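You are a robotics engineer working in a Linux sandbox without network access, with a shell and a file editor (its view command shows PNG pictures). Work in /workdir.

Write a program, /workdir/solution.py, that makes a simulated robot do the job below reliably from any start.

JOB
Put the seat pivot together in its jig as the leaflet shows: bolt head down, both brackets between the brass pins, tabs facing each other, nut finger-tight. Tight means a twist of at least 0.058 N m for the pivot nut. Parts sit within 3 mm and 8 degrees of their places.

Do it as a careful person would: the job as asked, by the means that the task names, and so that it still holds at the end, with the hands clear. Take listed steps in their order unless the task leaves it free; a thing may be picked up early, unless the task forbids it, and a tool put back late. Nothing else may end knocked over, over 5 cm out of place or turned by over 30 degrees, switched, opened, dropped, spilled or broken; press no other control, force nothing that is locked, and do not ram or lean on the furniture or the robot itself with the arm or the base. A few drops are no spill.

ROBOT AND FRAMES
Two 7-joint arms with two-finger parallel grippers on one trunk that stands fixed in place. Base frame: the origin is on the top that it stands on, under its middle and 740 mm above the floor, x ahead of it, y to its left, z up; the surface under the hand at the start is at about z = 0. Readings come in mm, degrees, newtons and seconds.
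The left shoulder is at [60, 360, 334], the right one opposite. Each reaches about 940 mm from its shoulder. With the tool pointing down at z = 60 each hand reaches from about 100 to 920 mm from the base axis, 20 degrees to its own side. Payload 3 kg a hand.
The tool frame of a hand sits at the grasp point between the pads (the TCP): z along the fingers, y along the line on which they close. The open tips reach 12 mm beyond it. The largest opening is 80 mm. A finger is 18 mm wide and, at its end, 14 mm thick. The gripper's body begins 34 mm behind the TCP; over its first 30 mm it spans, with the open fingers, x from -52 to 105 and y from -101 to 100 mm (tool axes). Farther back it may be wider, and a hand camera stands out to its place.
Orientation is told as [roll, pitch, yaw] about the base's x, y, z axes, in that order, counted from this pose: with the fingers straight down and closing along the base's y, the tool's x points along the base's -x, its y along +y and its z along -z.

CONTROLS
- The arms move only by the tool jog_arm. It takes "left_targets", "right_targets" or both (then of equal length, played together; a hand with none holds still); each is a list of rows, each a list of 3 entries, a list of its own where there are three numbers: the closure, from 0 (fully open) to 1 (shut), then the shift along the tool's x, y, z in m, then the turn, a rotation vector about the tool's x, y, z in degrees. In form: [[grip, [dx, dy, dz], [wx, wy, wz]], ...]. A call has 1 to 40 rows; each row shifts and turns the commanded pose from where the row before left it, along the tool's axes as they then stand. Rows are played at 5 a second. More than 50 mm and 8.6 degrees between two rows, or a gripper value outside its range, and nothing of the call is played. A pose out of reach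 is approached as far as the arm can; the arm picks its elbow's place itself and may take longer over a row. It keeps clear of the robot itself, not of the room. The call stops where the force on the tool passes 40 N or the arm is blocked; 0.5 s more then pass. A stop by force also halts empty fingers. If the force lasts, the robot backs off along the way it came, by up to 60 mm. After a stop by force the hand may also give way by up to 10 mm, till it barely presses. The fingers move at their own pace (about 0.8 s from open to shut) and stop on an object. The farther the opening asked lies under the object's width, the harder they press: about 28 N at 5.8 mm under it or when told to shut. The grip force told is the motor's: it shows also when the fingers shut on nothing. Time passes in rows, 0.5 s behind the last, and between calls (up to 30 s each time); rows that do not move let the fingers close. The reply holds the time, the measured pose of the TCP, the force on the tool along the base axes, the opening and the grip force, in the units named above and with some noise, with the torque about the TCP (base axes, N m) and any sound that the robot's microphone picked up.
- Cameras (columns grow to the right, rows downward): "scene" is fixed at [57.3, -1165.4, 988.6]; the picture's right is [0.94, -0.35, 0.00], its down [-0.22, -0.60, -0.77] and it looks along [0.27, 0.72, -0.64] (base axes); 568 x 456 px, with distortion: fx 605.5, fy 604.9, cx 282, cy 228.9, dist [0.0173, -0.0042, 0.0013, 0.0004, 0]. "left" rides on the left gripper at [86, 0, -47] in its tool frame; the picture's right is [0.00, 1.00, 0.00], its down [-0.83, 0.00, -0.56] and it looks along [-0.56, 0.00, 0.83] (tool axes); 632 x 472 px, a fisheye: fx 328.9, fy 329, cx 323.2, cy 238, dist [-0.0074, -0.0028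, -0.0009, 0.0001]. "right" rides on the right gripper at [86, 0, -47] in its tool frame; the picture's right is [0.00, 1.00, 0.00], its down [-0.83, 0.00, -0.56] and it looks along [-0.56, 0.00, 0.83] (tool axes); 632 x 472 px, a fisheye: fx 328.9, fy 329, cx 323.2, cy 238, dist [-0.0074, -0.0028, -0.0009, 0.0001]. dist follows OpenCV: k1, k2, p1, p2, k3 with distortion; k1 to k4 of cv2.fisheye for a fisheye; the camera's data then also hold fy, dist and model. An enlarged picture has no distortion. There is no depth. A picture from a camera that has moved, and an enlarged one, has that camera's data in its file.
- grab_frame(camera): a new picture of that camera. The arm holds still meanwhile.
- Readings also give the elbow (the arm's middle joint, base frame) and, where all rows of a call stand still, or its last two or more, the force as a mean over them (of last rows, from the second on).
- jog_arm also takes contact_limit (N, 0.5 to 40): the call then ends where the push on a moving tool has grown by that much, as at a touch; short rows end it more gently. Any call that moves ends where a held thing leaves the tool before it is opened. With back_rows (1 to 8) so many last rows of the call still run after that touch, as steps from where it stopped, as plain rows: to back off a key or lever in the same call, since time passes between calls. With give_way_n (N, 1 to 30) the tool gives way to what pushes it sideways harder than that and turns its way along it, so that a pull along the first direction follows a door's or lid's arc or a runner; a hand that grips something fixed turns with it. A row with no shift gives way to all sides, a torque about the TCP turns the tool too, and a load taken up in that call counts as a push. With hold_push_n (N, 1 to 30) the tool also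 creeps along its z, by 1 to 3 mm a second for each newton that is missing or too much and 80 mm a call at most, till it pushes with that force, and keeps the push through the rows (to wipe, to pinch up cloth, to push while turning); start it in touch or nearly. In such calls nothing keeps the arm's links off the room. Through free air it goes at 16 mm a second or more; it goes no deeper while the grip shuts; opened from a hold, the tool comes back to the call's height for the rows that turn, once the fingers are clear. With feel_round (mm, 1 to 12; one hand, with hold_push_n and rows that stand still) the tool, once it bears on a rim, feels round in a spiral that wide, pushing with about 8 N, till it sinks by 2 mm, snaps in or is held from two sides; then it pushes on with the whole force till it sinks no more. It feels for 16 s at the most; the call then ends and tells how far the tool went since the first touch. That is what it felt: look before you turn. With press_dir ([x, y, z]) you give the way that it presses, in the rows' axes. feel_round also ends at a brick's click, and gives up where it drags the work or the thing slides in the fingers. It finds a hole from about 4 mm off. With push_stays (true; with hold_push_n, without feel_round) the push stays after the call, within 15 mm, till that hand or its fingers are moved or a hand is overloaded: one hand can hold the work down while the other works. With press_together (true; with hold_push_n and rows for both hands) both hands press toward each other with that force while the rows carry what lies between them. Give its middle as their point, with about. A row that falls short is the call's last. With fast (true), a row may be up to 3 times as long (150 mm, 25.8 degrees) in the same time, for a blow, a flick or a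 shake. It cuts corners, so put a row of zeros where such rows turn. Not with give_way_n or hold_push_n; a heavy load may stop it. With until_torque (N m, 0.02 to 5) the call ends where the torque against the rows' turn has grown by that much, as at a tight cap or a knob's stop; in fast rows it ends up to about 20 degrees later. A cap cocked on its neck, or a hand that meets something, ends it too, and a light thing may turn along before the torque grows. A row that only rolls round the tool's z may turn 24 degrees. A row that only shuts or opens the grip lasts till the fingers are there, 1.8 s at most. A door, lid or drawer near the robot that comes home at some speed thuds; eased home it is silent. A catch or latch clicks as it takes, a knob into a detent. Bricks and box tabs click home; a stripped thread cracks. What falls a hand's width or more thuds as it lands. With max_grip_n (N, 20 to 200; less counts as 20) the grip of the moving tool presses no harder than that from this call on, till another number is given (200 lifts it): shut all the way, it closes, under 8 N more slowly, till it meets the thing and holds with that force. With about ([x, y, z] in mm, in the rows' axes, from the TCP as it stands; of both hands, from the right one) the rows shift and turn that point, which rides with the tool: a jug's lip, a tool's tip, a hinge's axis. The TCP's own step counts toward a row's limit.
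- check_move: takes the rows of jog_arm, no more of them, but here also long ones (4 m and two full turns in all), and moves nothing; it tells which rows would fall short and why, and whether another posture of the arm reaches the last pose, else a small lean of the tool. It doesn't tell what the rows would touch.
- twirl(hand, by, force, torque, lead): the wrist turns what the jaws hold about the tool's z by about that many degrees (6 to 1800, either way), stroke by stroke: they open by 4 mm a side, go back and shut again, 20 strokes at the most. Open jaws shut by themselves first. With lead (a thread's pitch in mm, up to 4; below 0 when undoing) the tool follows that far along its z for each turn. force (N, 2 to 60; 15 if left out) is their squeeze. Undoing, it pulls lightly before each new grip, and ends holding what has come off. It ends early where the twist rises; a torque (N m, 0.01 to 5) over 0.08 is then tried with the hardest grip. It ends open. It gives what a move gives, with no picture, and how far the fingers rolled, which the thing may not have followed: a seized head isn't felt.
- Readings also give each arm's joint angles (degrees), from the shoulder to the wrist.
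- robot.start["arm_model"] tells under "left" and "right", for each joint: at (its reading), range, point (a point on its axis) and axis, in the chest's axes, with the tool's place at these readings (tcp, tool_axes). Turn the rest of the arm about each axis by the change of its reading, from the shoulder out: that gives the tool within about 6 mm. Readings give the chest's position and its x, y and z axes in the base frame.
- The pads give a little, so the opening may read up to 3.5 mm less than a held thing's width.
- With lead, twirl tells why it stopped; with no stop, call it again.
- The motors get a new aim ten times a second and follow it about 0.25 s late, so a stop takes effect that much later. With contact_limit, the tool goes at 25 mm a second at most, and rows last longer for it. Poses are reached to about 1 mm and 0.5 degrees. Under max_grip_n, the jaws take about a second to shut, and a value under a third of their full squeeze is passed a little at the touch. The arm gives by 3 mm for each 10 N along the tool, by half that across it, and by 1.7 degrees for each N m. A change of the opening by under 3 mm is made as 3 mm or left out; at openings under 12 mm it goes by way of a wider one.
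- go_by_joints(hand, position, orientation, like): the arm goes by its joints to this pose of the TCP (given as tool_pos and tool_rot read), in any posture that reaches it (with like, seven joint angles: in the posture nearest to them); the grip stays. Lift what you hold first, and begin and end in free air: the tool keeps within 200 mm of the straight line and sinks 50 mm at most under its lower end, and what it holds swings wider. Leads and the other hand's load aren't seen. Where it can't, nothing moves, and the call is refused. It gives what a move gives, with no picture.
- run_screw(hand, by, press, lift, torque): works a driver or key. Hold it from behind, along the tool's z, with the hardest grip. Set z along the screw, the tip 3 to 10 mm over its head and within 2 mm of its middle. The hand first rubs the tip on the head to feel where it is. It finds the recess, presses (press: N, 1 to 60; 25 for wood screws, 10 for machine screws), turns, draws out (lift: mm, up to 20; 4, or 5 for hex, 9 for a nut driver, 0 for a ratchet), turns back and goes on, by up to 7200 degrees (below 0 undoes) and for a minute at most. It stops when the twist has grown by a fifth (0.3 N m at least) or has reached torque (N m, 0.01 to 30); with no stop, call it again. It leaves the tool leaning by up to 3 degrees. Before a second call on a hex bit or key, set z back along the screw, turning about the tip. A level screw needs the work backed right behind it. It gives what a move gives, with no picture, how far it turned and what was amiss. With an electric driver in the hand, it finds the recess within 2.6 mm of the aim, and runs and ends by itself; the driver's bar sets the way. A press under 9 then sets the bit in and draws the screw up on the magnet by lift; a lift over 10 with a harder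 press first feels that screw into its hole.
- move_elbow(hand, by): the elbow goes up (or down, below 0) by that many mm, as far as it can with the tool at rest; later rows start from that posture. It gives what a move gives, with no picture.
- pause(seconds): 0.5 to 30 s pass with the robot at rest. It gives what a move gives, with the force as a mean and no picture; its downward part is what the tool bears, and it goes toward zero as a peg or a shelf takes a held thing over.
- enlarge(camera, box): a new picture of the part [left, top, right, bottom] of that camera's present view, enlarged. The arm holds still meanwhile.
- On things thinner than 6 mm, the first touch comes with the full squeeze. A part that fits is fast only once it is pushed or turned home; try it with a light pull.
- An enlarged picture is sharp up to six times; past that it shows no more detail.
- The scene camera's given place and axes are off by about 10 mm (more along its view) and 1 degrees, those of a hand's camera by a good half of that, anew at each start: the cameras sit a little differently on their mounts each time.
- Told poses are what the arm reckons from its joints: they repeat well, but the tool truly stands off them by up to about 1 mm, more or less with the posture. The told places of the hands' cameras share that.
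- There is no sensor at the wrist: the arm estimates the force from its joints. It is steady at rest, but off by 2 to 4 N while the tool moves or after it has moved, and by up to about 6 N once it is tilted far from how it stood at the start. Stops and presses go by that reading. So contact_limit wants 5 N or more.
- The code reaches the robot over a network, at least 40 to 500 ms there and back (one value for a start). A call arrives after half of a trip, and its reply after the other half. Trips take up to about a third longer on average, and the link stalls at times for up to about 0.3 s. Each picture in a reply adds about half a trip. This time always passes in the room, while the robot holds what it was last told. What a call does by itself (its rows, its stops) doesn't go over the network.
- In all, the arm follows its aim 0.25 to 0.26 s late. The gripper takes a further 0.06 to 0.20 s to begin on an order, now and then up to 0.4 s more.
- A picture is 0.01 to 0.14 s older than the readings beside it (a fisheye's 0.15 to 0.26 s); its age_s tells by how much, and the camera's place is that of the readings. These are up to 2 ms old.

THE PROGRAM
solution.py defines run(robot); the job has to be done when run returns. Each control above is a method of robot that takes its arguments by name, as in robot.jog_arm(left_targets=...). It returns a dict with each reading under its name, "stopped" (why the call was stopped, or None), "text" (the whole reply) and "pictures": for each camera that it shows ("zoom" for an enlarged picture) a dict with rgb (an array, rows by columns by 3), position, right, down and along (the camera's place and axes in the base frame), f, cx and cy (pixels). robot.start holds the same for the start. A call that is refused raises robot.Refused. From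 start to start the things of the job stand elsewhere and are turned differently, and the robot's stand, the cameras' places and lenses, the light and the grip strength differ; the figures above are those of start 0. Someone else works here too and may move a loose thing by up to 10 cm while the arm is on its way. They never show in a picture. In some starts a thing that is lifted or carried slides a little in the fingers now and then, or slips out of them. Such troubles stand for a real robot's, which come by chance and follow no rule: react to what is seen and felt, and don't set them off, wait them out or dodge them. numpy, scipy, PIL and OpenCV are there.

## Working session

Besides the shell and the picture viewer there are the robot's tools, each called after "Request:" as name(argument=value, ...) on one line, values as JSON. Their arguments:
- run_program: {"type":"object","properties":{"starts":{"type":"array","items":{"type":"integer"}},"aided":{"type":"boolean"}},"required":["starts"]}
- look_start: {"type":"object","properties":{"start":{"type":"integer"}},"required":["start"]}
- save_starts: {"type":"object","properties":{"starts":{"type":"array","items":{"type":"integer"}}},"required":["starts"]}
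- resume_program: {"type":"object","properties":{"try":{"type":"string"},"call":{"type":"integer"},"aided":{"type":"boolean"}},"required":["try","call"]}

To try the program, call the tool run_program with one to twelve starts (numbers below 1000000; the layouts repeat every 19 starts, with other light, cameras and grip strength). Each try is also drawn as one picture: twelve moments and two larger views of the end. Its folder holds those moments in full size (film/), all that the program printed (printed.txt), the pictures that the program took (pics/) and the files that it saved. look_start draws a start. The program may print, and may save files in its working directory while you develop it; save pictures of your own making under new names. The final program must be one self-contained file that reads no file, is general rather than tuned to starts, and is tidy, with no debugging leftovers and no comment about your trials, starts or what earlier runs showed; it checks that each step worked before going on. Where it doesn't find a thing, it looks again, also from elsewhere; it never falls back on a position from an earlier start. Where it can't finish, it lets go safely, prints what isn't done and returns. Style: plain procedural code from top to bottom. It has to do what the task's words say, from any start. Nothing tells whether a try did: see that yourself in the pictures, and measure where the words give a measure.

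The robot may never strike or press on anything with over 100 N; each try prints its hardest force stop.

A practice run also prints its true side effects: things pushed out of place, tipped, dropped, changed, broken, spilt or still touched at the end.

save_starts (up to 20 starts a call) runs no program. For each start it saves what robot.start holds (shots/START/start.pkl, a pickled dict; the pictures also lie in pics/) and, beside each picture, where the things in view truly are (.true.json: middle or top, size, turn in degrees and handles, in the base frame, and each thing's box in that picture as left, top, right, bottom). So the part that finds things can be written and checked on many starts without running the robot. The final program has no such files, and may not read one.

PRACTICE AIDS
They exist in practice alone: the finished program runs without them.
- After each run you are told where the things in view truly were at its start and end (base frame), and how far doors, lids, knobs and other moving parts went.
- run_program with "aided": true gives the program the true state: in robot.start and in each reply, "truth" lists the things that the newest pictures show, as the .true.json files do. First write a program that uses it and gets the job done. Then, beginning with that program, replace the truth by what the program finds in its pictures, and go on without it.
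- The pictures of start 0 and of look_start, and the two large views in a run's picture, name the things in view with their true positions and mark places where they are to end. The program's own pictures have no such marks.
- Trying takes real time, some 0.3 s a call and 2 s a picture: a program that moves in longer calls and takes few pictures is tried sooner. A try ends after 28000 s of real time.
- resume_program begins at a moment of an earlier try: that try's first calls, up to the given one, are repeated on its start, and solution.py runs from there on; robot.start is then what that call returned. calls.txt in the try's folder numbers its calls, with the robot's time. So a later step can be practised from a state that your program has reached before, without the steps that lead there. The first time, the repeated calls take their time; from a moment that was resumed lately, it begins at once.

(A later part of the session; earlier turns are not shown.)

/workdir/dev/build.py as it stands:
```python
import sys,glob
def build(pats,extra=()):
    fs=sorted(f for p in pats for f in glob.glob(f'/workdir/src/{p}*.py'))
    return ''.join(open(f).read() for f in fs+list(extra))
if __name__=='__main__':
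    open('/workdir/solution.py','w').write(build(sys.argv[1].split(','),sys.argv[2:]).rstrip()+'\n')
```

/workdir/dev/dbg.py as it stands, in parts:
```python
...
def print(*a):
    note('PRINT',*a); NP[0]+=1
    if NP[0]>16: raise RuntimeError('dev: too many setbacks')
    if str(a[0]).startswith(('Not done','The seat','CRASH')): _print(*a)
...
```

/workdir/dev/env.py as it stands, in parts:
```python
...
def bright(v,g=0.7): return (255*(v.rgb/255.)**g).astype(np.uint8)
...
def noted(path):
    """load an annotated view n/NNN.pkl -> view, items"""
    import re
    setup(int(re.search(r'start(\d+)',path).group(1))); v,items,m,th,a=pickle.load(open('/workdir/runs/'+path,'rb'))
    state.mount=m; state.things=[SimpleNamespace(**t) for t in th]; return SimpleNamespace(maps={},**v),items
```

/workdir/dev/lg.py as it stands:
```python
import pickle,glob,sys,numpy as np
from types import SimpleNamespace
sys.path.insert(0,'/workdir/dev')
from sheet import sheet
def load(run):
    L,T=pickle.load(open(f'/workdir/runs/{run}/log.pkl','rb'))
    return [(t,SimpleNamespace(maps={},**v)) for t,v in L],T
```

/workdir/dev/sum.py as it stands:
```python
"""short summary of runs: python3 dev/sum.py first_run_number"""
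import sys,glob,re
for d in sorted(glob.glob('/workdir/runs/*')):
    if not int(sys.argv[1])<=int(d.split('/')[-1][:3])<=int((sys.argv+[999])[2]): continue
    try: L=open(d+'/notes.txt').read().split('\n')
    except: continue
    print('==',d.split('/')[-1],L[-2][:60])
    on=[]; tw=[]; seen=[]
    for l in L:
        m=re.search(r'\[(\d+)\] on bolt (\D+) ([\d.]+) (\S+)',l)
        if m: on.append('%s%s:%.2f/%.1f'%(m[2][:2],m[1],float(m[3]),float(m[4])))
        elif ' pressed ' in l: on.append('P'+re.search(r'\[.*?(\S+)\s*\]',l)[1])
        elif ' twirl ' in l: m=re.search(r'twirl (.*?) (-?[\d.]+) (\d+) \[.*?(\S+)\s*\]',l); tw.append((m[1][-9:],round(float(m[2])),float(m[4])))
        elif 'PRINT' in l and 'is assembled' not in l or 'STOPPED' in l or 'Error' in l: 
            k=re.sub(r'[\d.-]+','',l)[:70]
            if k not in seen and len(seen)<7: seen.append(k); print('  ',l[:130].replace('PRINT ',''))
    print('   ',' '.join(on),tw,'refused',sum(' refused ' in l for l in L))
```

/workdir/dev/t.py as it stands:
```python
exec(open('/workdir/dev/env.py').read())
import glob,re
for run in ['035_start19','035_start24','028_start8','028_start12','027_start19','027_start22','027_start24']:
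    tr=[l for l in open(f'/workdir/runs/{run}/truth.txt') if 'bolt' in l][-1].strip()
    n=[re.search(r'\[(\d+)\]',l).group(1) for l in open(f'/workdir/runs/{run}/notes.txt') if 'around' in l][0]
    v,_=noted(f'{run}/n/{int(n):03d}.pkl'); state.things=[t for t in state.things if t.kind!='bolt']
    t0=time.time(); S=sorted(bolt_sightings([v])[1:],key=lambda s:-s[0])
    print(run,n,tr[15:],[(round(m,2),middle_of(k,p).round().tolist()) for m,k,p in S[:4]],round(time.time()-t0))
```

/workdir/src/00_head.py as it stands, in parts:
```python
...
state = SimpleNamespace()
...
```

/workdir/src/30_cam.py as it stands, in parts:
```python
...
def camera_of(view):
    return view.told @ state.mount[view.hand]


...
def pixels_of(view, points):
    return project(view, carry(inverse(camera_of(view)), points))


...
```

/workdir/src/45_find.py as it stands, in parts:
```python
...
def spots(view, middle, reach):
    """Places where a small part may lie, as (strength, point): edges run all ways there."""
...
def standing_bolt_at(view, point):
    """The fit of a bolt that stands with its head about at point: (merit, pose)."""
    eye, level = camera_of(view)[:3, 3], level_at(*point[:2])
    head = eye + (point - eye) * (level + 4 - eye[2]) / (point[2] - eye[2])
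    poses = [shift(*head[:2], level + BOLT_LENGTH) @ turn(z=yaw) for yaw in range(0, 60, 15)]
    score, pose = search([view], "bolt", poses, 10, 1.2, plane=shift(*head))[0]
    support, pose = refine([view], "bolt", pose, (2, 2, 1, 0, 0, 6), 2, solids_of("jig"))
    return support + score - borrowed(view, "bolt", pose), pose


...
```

```bash
cd /workdir && cat > dev/t2.py <<'E'
exec(open('/workdir/dev/env.py').read())
v,_=noted('035_start19/n/003.pkl'); state.things=[t for t in state.things if t.kind!='bolt']
P=np.array([376,-142,16.]); u=pixels_of(v,P).astype(int)
print([(round(s,2),p.round().tolist()) for s,p in spots(v,v.target,230)]); print(standing_bolt_at(v,P+(0,0,4))[0], camera_of(v)[:3,3])
cv2.imwrite('/workdir/v/a.png',cv2.resize(bright(v)[max(0,u[1]-130):u[1]+130,max(0,u[0]-160):u[0]+160,::-1],None,fx=2,fy=2))
E
python3 dev/t2.py
```

```text
[(np.float32(0.1), [446.0, -345.0, 12.0]), (np.float32(0.07), [518.0, -335.0, 12.0]), (np.float32(0.06), [450.0, -324.0, 12.0]), (np.float32(0.07), [276.0, -280.0, 12.0]), (np.float32(0.08), [527.0, -234.0, 12.0]), (np.float32(0.1), [378.0, -142.0, 12.0]), (np.float32(0.13), [283.0, -35.0, 12.0])]
0.17902696765334913 [ 331.1 -162.   396.4]
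```

View /workdir/v/a.png

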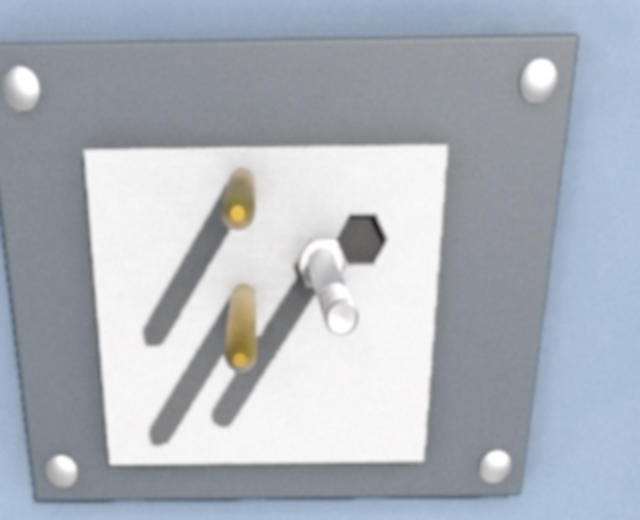

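```bash
cd /workdir && sed -i 's/    return support + score - borrowed(view, "bolt", pose), pose/    return support + score, pose/' src/45_find.py && python3 dev/t.py | sed 's/np.float64//g; s/[()]//g; s/\.0\b//g' | cut -c1-170
```

```text
035_start19 3  [376, -142, 66] yaw -155 tilt 1 [0.49, [370, -130, 116], 0.49, [551, -377, 5], 0.49, [551, -377, 5], 0.49, [551, -376, 5]] 4
035_start24 3 [362, -3, 50] yaw -13 tilt 0 [0.88, [362, -3, 100], 0.45, [314, 35, 108], 0.34, [287, -186, 100], 0.31, [462, -101, 100]] 1
028_start8 3 [359, -104, 11] yaw -52 tilt 99 [0.84, [359, -104, 10], 0.51, [511, -316, 5], 0.5, [327, -143, 110], 0.49, [394, 10, 108]] 4
028_start12 3 [337, -34, 5] yaw 67 tilt 92 [1.01, [336, -35, 5], 0.36, [418, -270, 100], 0.35, [349, -151, 20], 0.35, [289, -145, 100]] 3
027_start19 3 [459, -132, 15] yaw -73 tilt 103 [0.85, [459, -132, 14], 0.85, [459, -132, 14], 0.54, [334, 49, 100], 0.36, [410, 25, 108]] 4
027_start22 3 [371, -85, 18] yaw 180 tilt 96 [0.89, [371, -85, 17], 0.89, [371, -85, 17], 0.89, [371, -85, 17], 0.72, [483, -417, 5]] 4
027_start24 3 [373, -40, 11] yaw 40 tilt 85 [0.9, [374, -40, 11], 0.45, [314, 35, 108], 0.4, [287, -186, 100], 0.33, [458, -105, 100]] 2
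```

```bash
cd /workdir && sed -i 's/poses, 10, 1.2, plane=shift(\*head))\[0\]/poses, 8, 1.2, plane=shift(*head), screens=screens())[0]/' src/45_find.py && python3 dev/t.py | sed 's/np.float64//g; s/[()]//g; s/\.0\b//g' | cut -c1-170 | head -3
```

```text
035_start19 3  [376, -142, 66] yaw -155 tilt 1 [0.69, [376, -142, 116], 0.49, [551, -377, 5], 0.49, [551, -377, 5], 0.49, [551, -376, 5]] 5
035_start24 3 [362, -3, 50] yaw -13 tilt 0 [0.88, [362, -3, 100], 0.45, [314, 35, 108], 0.34, [287, -186, 100], 0.31, [462, -101, 100]] 2
028_start8 3 [359, -104, 11] yaw -52 tilt 99 [0.84, [359, -104, 10], 0.51, [511, -316, 5], 0.5, [327, -143, 110], 0.49, [394, 10, 108]] 4
```

```bash
cd /workdir && python3 dev/build.py 0,1,2,3,4,5,6 dev/dbg.py
```

```text
(no output)
```

Request:
run_program(starts=[19,24,39,40,42,44,47,53], aided=true)

```text
start 19: the program ran to its end; ended at 1117 s after 537 calls; force stops 0; side effects: none; picture: runs/036_start19/film.png
truly, at the start (base frame, mm): pivot bolt middle [423.0, 205.0, 58.0], turned -94.0 degrees; lower hinge bracket middle [416.0, -353.0, 36.0], turned -80.0 degrees; leather pivot washer middle [377.0, 208.0, 18.0], turned -94.0 degrees; pivot spacer middle [535.0, 169.0, 6.0], turned 146.0 degrees; pivot tube middle [303.0, 93.0, 24.0], turned -1.0 degrees; pivot spacer middle [232.0, 191.0, 6.0], turned -70.0 degrees; leather pivot washer middle [373.0, 153.0, 18.0], turned -94.0 degrees; upper hinge bracket middle [448.0, -539.0, 14.0], turned 157.0 degrees; pivot nut middle [282.0, -31.0, 5.0], turned 153.0 degrees; leaflet middle [625.0, -210.0, 133.0], turned -83.0 degrees; hardware board middle [398.0, 131.0, 15.0], turned -94.0 degrees
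truly, at the end (base frame, mm): pivot bolt middle [370.0, -130.0, 61.0], turned 147.0 degrees; lower hinge bracket middle [407.0, -163.0, 32.0], turned -91.0 degrees; leather pivot washer middle [370.0, -130.0, 23.0], turned -155.0 degrees; pivot spacer middle [370.0, -130.0, 30.0], turned -155.0 degrees; pivot tube middle [370.0, -130.0, 60.0], turned -80.0 degrees; leather pivot washer middle [371.0, -130.0, 97.0], turned -157.0 degrees; upper hinge bracket middle [407.0, -164.0, 88.0], turned -92.0 degrees; pivot nut middle [370.0, -130.0, 108.0], turned 132.0 degrees
The seat pivot is assembled and its nut is tight.

start 24: the program ran to its end; ended at 1357 s after 625 calls; force stops 0; side effects: none; picture: runs/036_start24/film.png
truly, at the start (base frame, mm): pivot bolt middle [236.0, 174.0, 58.0], turned -62.0 degrees; lower hinge bracket middle [370.0, -349.0, 36.0], turned -102.0 degrees; leather pivot washer middle [196.0, 153.0, 18.0], turned -62.0 degrees; pivot spacer middle [285.0, -189.0, 6.0], turned -171.0 degrees; pivot tube middle [462.0, -109.0, 24.0], turned 0.0 degrees; pivot spacer middle [460.0, -20.0, 6.0], turned 132.0 degrees; leather pivot washer middle [221.0, 104.0, 18.0], turned -62.0 degrees; upper hinge bracket middle [314.0, -536.0, 8.0], turned -50.0 degrees; pivot nut middle [313.0, 33.0, 13.0], turned -140.0 degrees; leaflet middle [621.0, -56.0, 133.0], turned -81.0 degrees
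truly, at the end (base frame, mm): pivot bolt middle [370.0, -130.0, 61.0], turned -92.0 degrees; lower hinge bracket middle [408.0, -163.0, 32.0], turned -90.0 degrees; leather pivot washer middle [370.0, -130.0, 97.0], turned 131.0 degrees; pivot spacer middle [370.0, -130.0, 30.0], turned -109.0 degrees; pivot tube middle [370.0, -130.0, 60.0], turned -52.0 degrees; pivot spacer middle [370.0, -130.0, 89.0], turned -172.0 degrees; leather pivot washer middle [370.0, -130.0, 23.0], turned -137.0 degrees; upper hinge bracket middle [407.0, -163.0, 88.0], turned -91.0 degrees; pivot nut middle [370.0, -130.0, 108.0], turned 139.0 degrees
The seat pivot is assembled and its nut is tight.

start 39: the program ran to its end; ended at 776 s after 405 calls; force stops 0; side effects: none; picture: runs/036_start39/film.png
truly, at the start (base frame, mm): pivot bolt middle [345.0, 169.0, 58.0], turned -116.0 degrees; lower hinge bracket middle [246.0, -337.0, 36.0], turned -107.0 degrees; leather pivot washer middle [303.0, 189.0, 18.0], turned -116.0 degrees; pivot spacer middle [241.0, 311.0, 6.0], turned 7.0 degrees; pivot tube middle [144.0, -134.0, 24.0], turned -67.0 degrees; pivot spacer middle [186.0, -79.0, 6.0], turned -89.0 degrees; leather pivot washer middle [280.0, 140.0, 18.0], turned -116.0 degrees; upper hinge bracket middle [190.0, -561.0, 4.0], turned 49.0 degrees; leaflet middle [488.0, -266.0, 133.0], turned -92.0 degrees
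truly, at the end (base frame, mm): pivot bolt middle [270.0, -130.0, 61.0], turned 150.0 degrees; lower hinge bracket middle [308.0, -163.0, 32.0], turned -90.0 degrees; leather pivot washer middle [270.0, -130.0, 23.0], turned -28.0 degrees; pivot tube middle [270.0, -130.0, 60.0], turned -125.0 degrees; leather pivot washer middle [271.0, -130.0, 97.0], turned -161.0 degrees; upper hinge bracket middle [184.0, -556.0, 3.0], turned 39.0 degrees
Not done (gave up on the upper bracket). Still to be fitted: upper bracket, nut.

start 40: the program ran to its end; ended at 1037 s after 501 calls; force stops 0; side effects: none; picture: runs/036_start40/film.png
truly, at the start (base frame, mm): pivot bolt middle [240.0, 185.0, 58.0], turned -63.0 degrees; lower hinge bracket middle [307.0, -368.0, 36.0], turned -103.0 degrees; leather pivot washer middle [199.0, 164.0, 18.0], turned -63.0 degrees; pivot spacer middle [310.0, 97.0, 14.0], turned 8.0 degrees; pivot tube middle [432.0, -191.0, 11.0], turned -87.0 degrees; pivot spacer middle [392.0, 38.0, 6.0], turned 79.0 degrees; leather pivot washer middle [224.0, 115.0, 18.0], turned -63.0 degrees; upper hinge bracket middle [285.0, -521.0, 10.0], turned 118.0 degrees; pivot nut middle [409.0, -27.0, 5.0], turned -131.0 degrees; leaflet middle [586.0, -179.0, 133.0], turned -89.0 degrees
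truly, at the end (base frame, mm): pivot bolt middle [320.0, -130.0, 61.0], turned 29.0 degrees; lower hinge bracket middle [358.0, -162.0, 32.0], turned -89.0 degrees; leather pivot washer middle [320.0, -130.0, 97.0], turned -139.0 degrees; pivot spacer middle [320.0, -130.0, 89.0], turned -51.0 degrees; pivot tube middle [320.0, -130.0, 60.0], turned -46.0 degrees; pivot spacer middle [319.0, -130.0, 30.0], turned 140.0 degrees; leather pivot washer middle [320.0, -130.0, 23.0], turned -138.0 degrees; upper hinge bracket middle [358.0, -163.0, 88.0], turned -90.0 degrees; pivot nut middle [320.0, -130.0, 108.0], turned 139.0 degrees
The seat pivot is assembled and its nut is tight.

start 42: the program ran to its end; ended at 804 s after 448 calls; force stops 0; side effects: none; picture: runs/036_start42/film.png
truly, at the start (base frame, mm): pivot bolt middle [390.0, 195.0, 58.0], turned -90.0 degrees; lower hinge bracket middle [440.0, -341.0, 36.0], turned -71.0 degrees; leather pivot washer middle [344.0, 195.0, 18.0], turned -90.0 degrees; pivot spacer middle [432.0, 292.0, 6.0], turned -171.0 degrees; pivot tube middle [208.0, 12.0, 24.0], turned -71.0 degrees; pivot spacer middle [220.0, -149.0, 6.0], turned 80.0 degrees; leather pivot washer middle [344.0, 140.0, 18.0], turned -90.0 degrees; upper hinge bracket middle [513.0, -537.0, 8.0], turned -1.0 degrees; pivot nut middle [280.0, -49.0, 5.0], turned 56.0 degrees; leaflet middle [658.0, -198.0, 133.0], turned -89.0 degrees
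truly, at the end (base frame, mm): pivot bolt middle [370.0, -130.0, 61.0], turned -152.0 degrees; lower hinge bracket middle [408.0, -162.0, 32.0], turned -89.0 degrees; leather pivot washer middle [370.0, -130.0, 97.0], turned -49.0 degrees; pivot spacer middle [370.0, -130.0, 30.0], turned -108.0 degrees; pivot tube middle [370.0, -130.0, 60.0], turned -149.0 degrees; pivot spacer middle [370.0, -130.0, 89.0], turned 1.0 degrees; leather pivot washer middle [370.0, -130.0, 23.0], turned 176.0 degrees; upper hinge bracket middle [407.0, -163.0, 88.0], turned -91.0 degrees; pivot nut middle [370.0, -130.0, 108.0], turned -44.0 degrees
The seat pivot is assembled and its nut is tight.

start 44: the program ran to its end; ended at 925 s after 506 calls; force stops 0; side effects: none; picture: runs/036_start44/film.png
truly, at the start (base frame, mm): pivot bolt middle [291.0, 81.0, 58.0], turned -106.0 degrees; lower hinge bracket middle [389.0, -347.0, 36.0], turned -107.0 degrees; leather pivot washer middle [247.0, 94.0, 18.0], turned -106.0 degrees; pivot spacer middle [191.0, -95.0, 9.0], turned -17.0 degrees; pivot tube middle [484.0, -139.0, 11.0], turned 90.0 degrees; pivot spacer middle [501.0, 147.0, 6.0], turned -3.0 degrees; leather pivot washer middle [231.0, 42.0, 18.0], turned -106.0 degrees; upper hinge bracket middle [360.0, -476.0, 7.0], turned 60.0 degrees; pivot nut middle [258.0, -45.0, 13.0], turned -106.0 degrees; leaflet middle [604.0, -200.0, 133.0], turned -93.0 degrees
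truly, at the end (base frame, mm): pivot bolt middle [370.0, -130.0, 61.0], turned 148.0 degrees; lower hinge bracket middle [408.0, -162.0, 32.0], turned -89.0 degrees; leather pivot washer middle [370.0, -130.0, 97.0], turned -44.0 degrees; pivot spacer middle [370.0, -130.0, 89.0], turned 116.0 degrees; pivot tube middle [370.0, -130.0, 60.0], turned -44.0 degrees; pivot spacer middle [370.0, -130.0, 30.0], turned 57.0 degrees; leather pivot washer middle [370.0, -130.0, 23.0], turned -167.0 degrees; upper hinge bracket middle [408.0, -162.0, 88.0], turned -90.0 degrees; pivot nut middle [370.0, -130.0, 108.0], turned -108.0 degrees
The seat pivot is assembled and its nut is tight.

start 47: the program ran to its end; ended at 1044 s after 535 calls; force stops 0; side effects: none; picture: runs/036_start47/film.png
truly, at the start (base frame, mm): pivot bolt middle [267.0, 292.0, 58.0], turned -69.0 degrees; lower hinge bracket middle [276.0, -300.0, 36.0], turned -110.0 degrees; leather pivot washer middle [225.0, 275.0, 18.0], turned -69.0 degrees; pivot spacer middle [447.0, -45.0, 6.0], turned -77.0 degrees; pivot tube middle [283.0, -64.0, 34.0], turned -60.0 degrees; pivot spacer middle [449.0, 75.0, 6.0], turned -135.0 degrees; leather pivot washer middle [245.0, 224.0, 18.0], turned -69.0 degrees; upper hinge bracket middle [216.0, -498.0, 7.0], turned 112.0 degrees; pivot nut middle [367.0, 27.0, 5.0], turned -98.0 degrees; leaflet middle [586.0, -138.0, 133.0], turned -93.0 degrees; hardware board middle [276.0, 215.0, 15.0], turned -69.0 degrees
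truly, at the end (base frame, mm): pivot bolt middle [320.0, -80.0, 61.0], turned -153.0 degrees; lower hinge bracket middle [358.0, -112.0, 32.0], turned -89.0 degrees; leather pivot washer middle [320.0, -80.0, 23.0], turned -138.0 degrees; pivot spacer middle [320.0, -80.0, 30.0], turned -18.0 degrees; pivot tube middle [320.0, -80.0, 60.0], turned -163.0 degrees; pivot spacer middle [320.0, -80.0, 89.0], turned 161.0 degrees; leather pivot washer middle [320.0, -80.0, 97.0], turned -145.0 degrees; upper hinge bracket middle [357.0, -113.0, 88.0], turned -91.0 degrees; pivot nut middle [320.0, -80.0, 108.0], turned -98.0 degrees
The seat pivot is assembled and its nut is tight.

start 53: the program ran to its end; ended at 2455 s after 937 calls; force stops 0; side effects: none; picture: runs/036_start53/film.png
truly, at the start (base frame, mm): pivot bolt middle [280.0, 138.0, 58.0], turned -122.0 degrees; lower hinge bracket middle [372.0, -399.0, 36.0], turned -76.0 degrees; leather pivot washer middle [242.0, 163.0, 18.0], turned -122.0 degrees; pivot spacer middle [181.0, -322.0, 6.0], turned -70.0 degrees; pivot tube middle [251.0, 239.0, 24.0], turned 134.0 degrees; pivot spacer middle [234.0, -112.0, 6.0], turned 153.0 degrees; leather pivot washer middle [212.0, 116.0, 18.0], turned -122.0 degrees; upper hinge bracket middle [386.0, -583.0, 5.0], turned -121.0 degrees; pivot nut middle [214.0, 26.0, 13.0], turned -122.0 degrees; leaflet middle [524.0, -85.0, 133.0], turned -89.0 degrees
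truly, at the end (base frame, mm): pivot bolt middle [320.0, -180.0, 61.0], turned 150.0 degrees; lower hinge bracket middle [358.0, -213.0, 32.0], turned -90.0 degrees; leather pivot washer middle [320.0, -180.0, 23.0], turned -172.0 degrees; pivot spacer middle [181.0, -322.0, 6.0], turned -70.0 degrees; pivot tube middle [320.0, -180.0, 60.0], turned -151.0 degrees; upper hinge bracket middle [340.0, -643.0, 3.0], turned -96.0 degrees; pivot nut middle [214.0, 26.0, 13.0], turned -122.0 degrees
Not done (gave up on the spacer). Still to be fitted: spacer, washer, upper bracket, nut.
```

```bash
cd /workdir; python3 dev/sum.py 36 | cut -c1-200
```

```text
== 036_start19 c537 1116s  END cpu 118 real 1358
   c101 207s  Setback with the bolt: forced drop
   c263 494s  Setback with the spacer: forced drop
   c497 893s  Setback with the nut: forced drop
    bo14:0.69/0.3 lo23:0.69/-0.0 wa32:0.72/1.6 sp45:0.65/0.2 P0.41 tu54:0.64/0.5 sp63:0.66/-0.0 wa72:0.68/1.1 up81:0.60/1.0 nu93:0.66/0.9 [('None', 900, 2.46), (' 0.10 N m', 860, -0.44), ('asked for',
== 036_start24 c625 1356s  END cpu 163 real 1554
   c98 212s  Setback with the bolt: forced drop
   c117 258s  Moving the bolt to a better place
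   c131 289s  STOPPED jog_arm stopped in row 6 (left hand): the held thing left the tool; the commanded pose is now the  [  33.1   23
   c131 289s  Setback with the bolt: the left hand did not get there: stopped in row 6 (left hand): the held thing left the too
   c162 356s  STOPPED go_by_joints stopped (left hand): the held thing left the tool; the commanded pose is now the measured  [ 12.5 
   c162 356s  Setback with the bolt: the left arm was stopped: stopped (left hand): the held thing left the tool; the commanded
   c291 590s  Setback with the washer: forced drop
    bo22:0.65/1.1 lo31:0.69/0.0 wa44:0.67/2.2 sp53:0.71/0.4 P0.8 tu62:0.67/0.3 sp71:0.70/0.0 wa80:0.66/1.5 up93:0.78/1.6 nu105:0.62/1.3 [('None', 900, 3.68), ('None', 900, 0.28), ('asked for', 28, 0.2
== 036_start39 c405 776s  END cpu 204 real 935
   c392 730s  Setback with the upper bracket: no clear way for the right arm
   c398 755s  Not done (gave up on the upper bracket). Still to be fitted: upper bracket, nut.
   c398 755s  While clearing the right hand: no clear way for the right arm
    bo8:0.57/0.2 lo17:0.63/-0.5 wa26:0.67/2.0 sp35:0.61/0.4 P1.03 tu44:0.59/-0.1 sp53:0.77/-0.2 wa62:0.65/1.5 [] refused 0
== 036_start40 c497 1037s  END cpu 145 real 1323
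   c87 180s  Moving the tube to a better place
   c415 743s  STOPPED jog_arm stopped in row 6 (right hand): the held thing left the tool; the commanded pose is now the [-136.5  -15
   c415 743s  Setback with the upper bracket: the right hand did not get there: stopped in row 6 (right hand): the held thing l
    bo12:0.69/0.5 lo21:0.71/-0.1 wa30:0.65/2.4 sp39:0.66/0.2 P0.34 tu49:0.63/-0.0 sp58:0.71/0.3 wa67:0.67/1.4 up79:0.66/1.5 nu87:0.69/1.2 [('None', 900, 2.89), ('asked for', 867, -1.01), ('asked for',
== 036_start42 c448 804s  END cpu 100 real 1086
   c216 342s  Setback with the spacer: the fingers do not hold the spacer
    bo8:0.68/0.4 lo17:0.68/0.2 wa26:0.69/2.6 sp38:0.62/0.2 P1.31 tu47:0.63/0.6 sp56:0.74/0.3 wa65:0.65/1.5 up74:0.71/1.6 nu82:0.69/1.1 [('None', 900, 3.91), (' 0.08 N m', 860, -0.19), ('asked for', 64
== 036_start44 c506 925s  END cpu 142 real 1245
   c87 157s  Moving the tube to a better place
    bo12:0.67/0.3 lo21:0.64/0.0 wa30:0.65/2.6 sp39:0.72/0.3 P0.89 tu49:0.64/0.2 sp64:0.70/-1.2 wa73:0.66/1.7 up82:0.69/1.1 nu90:0.61/1.6 [('None', 900, 3.6), ('None', 900, 0.5), ('asked for', 38, -0.2
== 036_start47 c535 1044s  END cpu 277 real 1461
   c382 620s  Could not look at a upper bracket: no place to look from
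   c414 676s  Looking for the upper bracket again
    bo8:0.69/0.4 lo17:0.64/-0.3 wa26:0.71/2.7 sp35:0.64/1.1 P0.88 tu44:0.64/0.3 sp53:0.67/-0.0 wa62:0.72/1.8 up74:0.68/1.0 nu85:0.62/1.0 [('None', 900, 3.41), ('None', 900, 0.31), ('asked for', 28, 0.
== 036_start53 c927 2454s  END cpu 2135 real 4012
   c296 545s  Setback with the spacer: there is no way to grasp the spacer
   c367 801s  Looking for the spacer again
   c635 1638s  Trying another view: the left arm may not go there
   c635 1638s  Could not look at a spacer: no place to look from
   c925 2443s  Setback with the spacer: the spacer was not found
   c925 2443s  Not done (gave up on the spacer). Still to be fitted: spacer, washer, upper bracket, nut.
    bo8:0.65/0.6 lo17:0.72/-0.2 wa26:0.69/1.9 sp35:0.63/0.0 P0.55 tu44:0.67/0.3 [] refused 10
```

```bash
cd /workdir; F='s/np.float64//g; s/  */ /g; s/[()]//g'; awk '/^c(3[6-9]|40)[0-9] /' runs/036_start39/notes.txt | sed "$F" | cut -c1-130 | head -16; grep "upper" runs/036_start39/truth.txt | tail -4; echo; awk '/^c(28|29|30)[0-9] /' runs/036_start53/notes.txt | sed "$F" | cut -c1-130 | tail -8; grep upper runs/036_start53/truth.txt; echo; awk '/^c(3[7-9]|4[0-3])[0-9] /' runs/036_start47/notes.txt | sed "$F" | cut -c1-130 | head -14; grep -A8 "^c21[0-6] .*spacer" runs/036_start42/notes.txt | sed "$F" | cut -c1-130 | head -12;  grep "spacer" runs/036_start42/truth.txt | head -6
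```

```text
c361 648s [61] jig 0.72 [ 270.47 -129.09 0.09] -89.79
c362 648s [62] on bolt washer 0.65 1.49 [0.29 0.32] 0.35
c362 648s ===== fit upper bracket cpu 144 real 773
c375 674s [63] upper bracket [0.65, 0.8, 0.52, 0.55] [ 198.48 -610.9 10.33] 16.84
c375 674s grasp cost 5.88
c384 720s [64] before grasp upper bracket 0.77 [-0.26 -0.45 0.24]
c388 726s at grasp [-0.05 -0.01 -0.11]
c392 730s [65] held upper bracket 0.67 [-0.23 -0.47 0.63] [-0.37 -0.19 -0.11] 19.90
c392 730s ===== put right cpu 183 real 876
c392 730s PRINT Setback with the upper bracket: no clear way for the right arm
c393 735s PRINT Setback with the upper bracket: no clear way for the right arm
c394 739s PRINT Setback with the upper bracket: no clear way for the right arm
c395 743s PRINT Setback with the upper bracket: no clear way for the right arm
c396 747s PRINT Setback with the upper bracket: no clear way for the right arm
c397 751s PRINT Setback with the upper bracket: no clear way for the right arm
c398 755s PRINT Setback with the upper bracket: no clear way for the right arm
c390 upper hinge bracket [189, -560, 48] yaw 49 tilt 17
c391 upper hinge bracket [189, -560, 49] yaw 49 tilt 17
c399 upper hinge bracket [184, -557, 3] yaw 40 tilt 17
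c400 upper hinge bracket [184, -556, 3] yaw 39 tilt 17

c296 545s [45] small 1 [1.12, 'spacer', 0, 0.65, 'nut', 104, 0.63, 'nut', 180] [ 180.02 -322.73 5.45]
c296 545s grasp cost inf
c296 545s grasp cost inf
c296 545s PRINT Setback with the spacer: there is no way to grasp the spacer
c296 545s ===== fit spacer cpu 343 real 921
c299 581s [46] small 1 [1.14, 'nut', 0, 1.11, 'nut', 0, 0.61, 'nut', 180] [213.28 26.43 12.98]
c302 586s [47] small 1 [0.5, 'spacer', 90, 0.47, 'spacer', 90, 0.47, 'nut', 104] [ 299.4 -256.35 24.8 ]
c309 605s [48] small 2 [0.31, 'nut', 104, 0.19, 'spacer', 90, 0.14, 'spacer', 90] [ 314.24 -248.39 17.64]
c1 upper hinge bracket [386, -583, 5] yaw -121 tilt 18
c830 upper hinge bracket [340, -643, 4] yaw -96 tilt 17
c831 upper hinge bracket [340, -643, 3] yaw -96 tilt 17

c382 620s PRINT Could not look at a upper bracket: no place to look from
c385 624s PRINT Could not look at a upper bracket: no place to look from
c399 650s [63] upper bracket [0.13, 0.16, 0.12, 0.13] [ 310.56 -118.6 -7.77] 31.91
c406 663s [64] upper bracket [0.16, 0.16, 0.18, 0.18] [261.88 220.36 3.68] 151.02
c414 676s [65] lower bracket [0.16, 0.18, 0.19, 0.17] [ 330.28 -102.64 -7.84] 150.71
c414 676s PRINT Looking for the upper bracket again
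c211 334s [28] before grasp spacer 0.71 [-0.11 -0. 0.15]
c215 340s at grasp [0.42 0.02 0.04]
c216 342s PRINT Setback with the spacer: the fingers do not hold the spacer
c222 350s [29] around
c222 350s ===== fit spacer cpu 74 real 419
c225 354s [30] small 1 [1.1, 'spacer', 0, 0.62, 'nut', 180, 0.62, 'nut', 180] [431.84 292.84 4.97]
c225 354s grasp cost 1.69
c229 358s [31] before grasp spacer 0.64 [-0.05 0.02 0.18]
c233 365s at grasp [-0.81 -0.35 0.56]
c236 368s [32] held spacer 0.67 [-0.63 0.19 0.54] [ 0.03 0.22 -0.03] 16.80
c236 368s ===== put left cpu 76 real 434
c1 pivot spacer [432, 292, 6] yaw -171 tilt 0
c1 pivot spacer [220, -149, 6] yaw 80 tilt 0
c212 pivot spacer [173, -126, 6] yaw 71 tilt 0
c234 pivot spacer [432, 293, 6] yaw -171 tilt 0
c235 pivot spacer [431, 293, 50] yaw -171 tilt 0
c237 pivot spacer [432, 294, 142] yaw -171 tilt 0
```

```bash
cd /workdir && ls && wc -l src/*
```

```text
dev
drops.json
pics
resume.txt
runs
shots
solution.py
src
start0
v
    35 src/00_head.py
   114 src/10_geom.py
   190 src/15_shapes.py
   250 src/20_arm.py
   141 src/25_move.py
   105 src/30_cam.py
   231 src/35_vision.py
   108 src/40_survey.py
   454 src/45_find.py
   298 src/50_grasp.py
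   505 src/60_job.py
  2431 total
```

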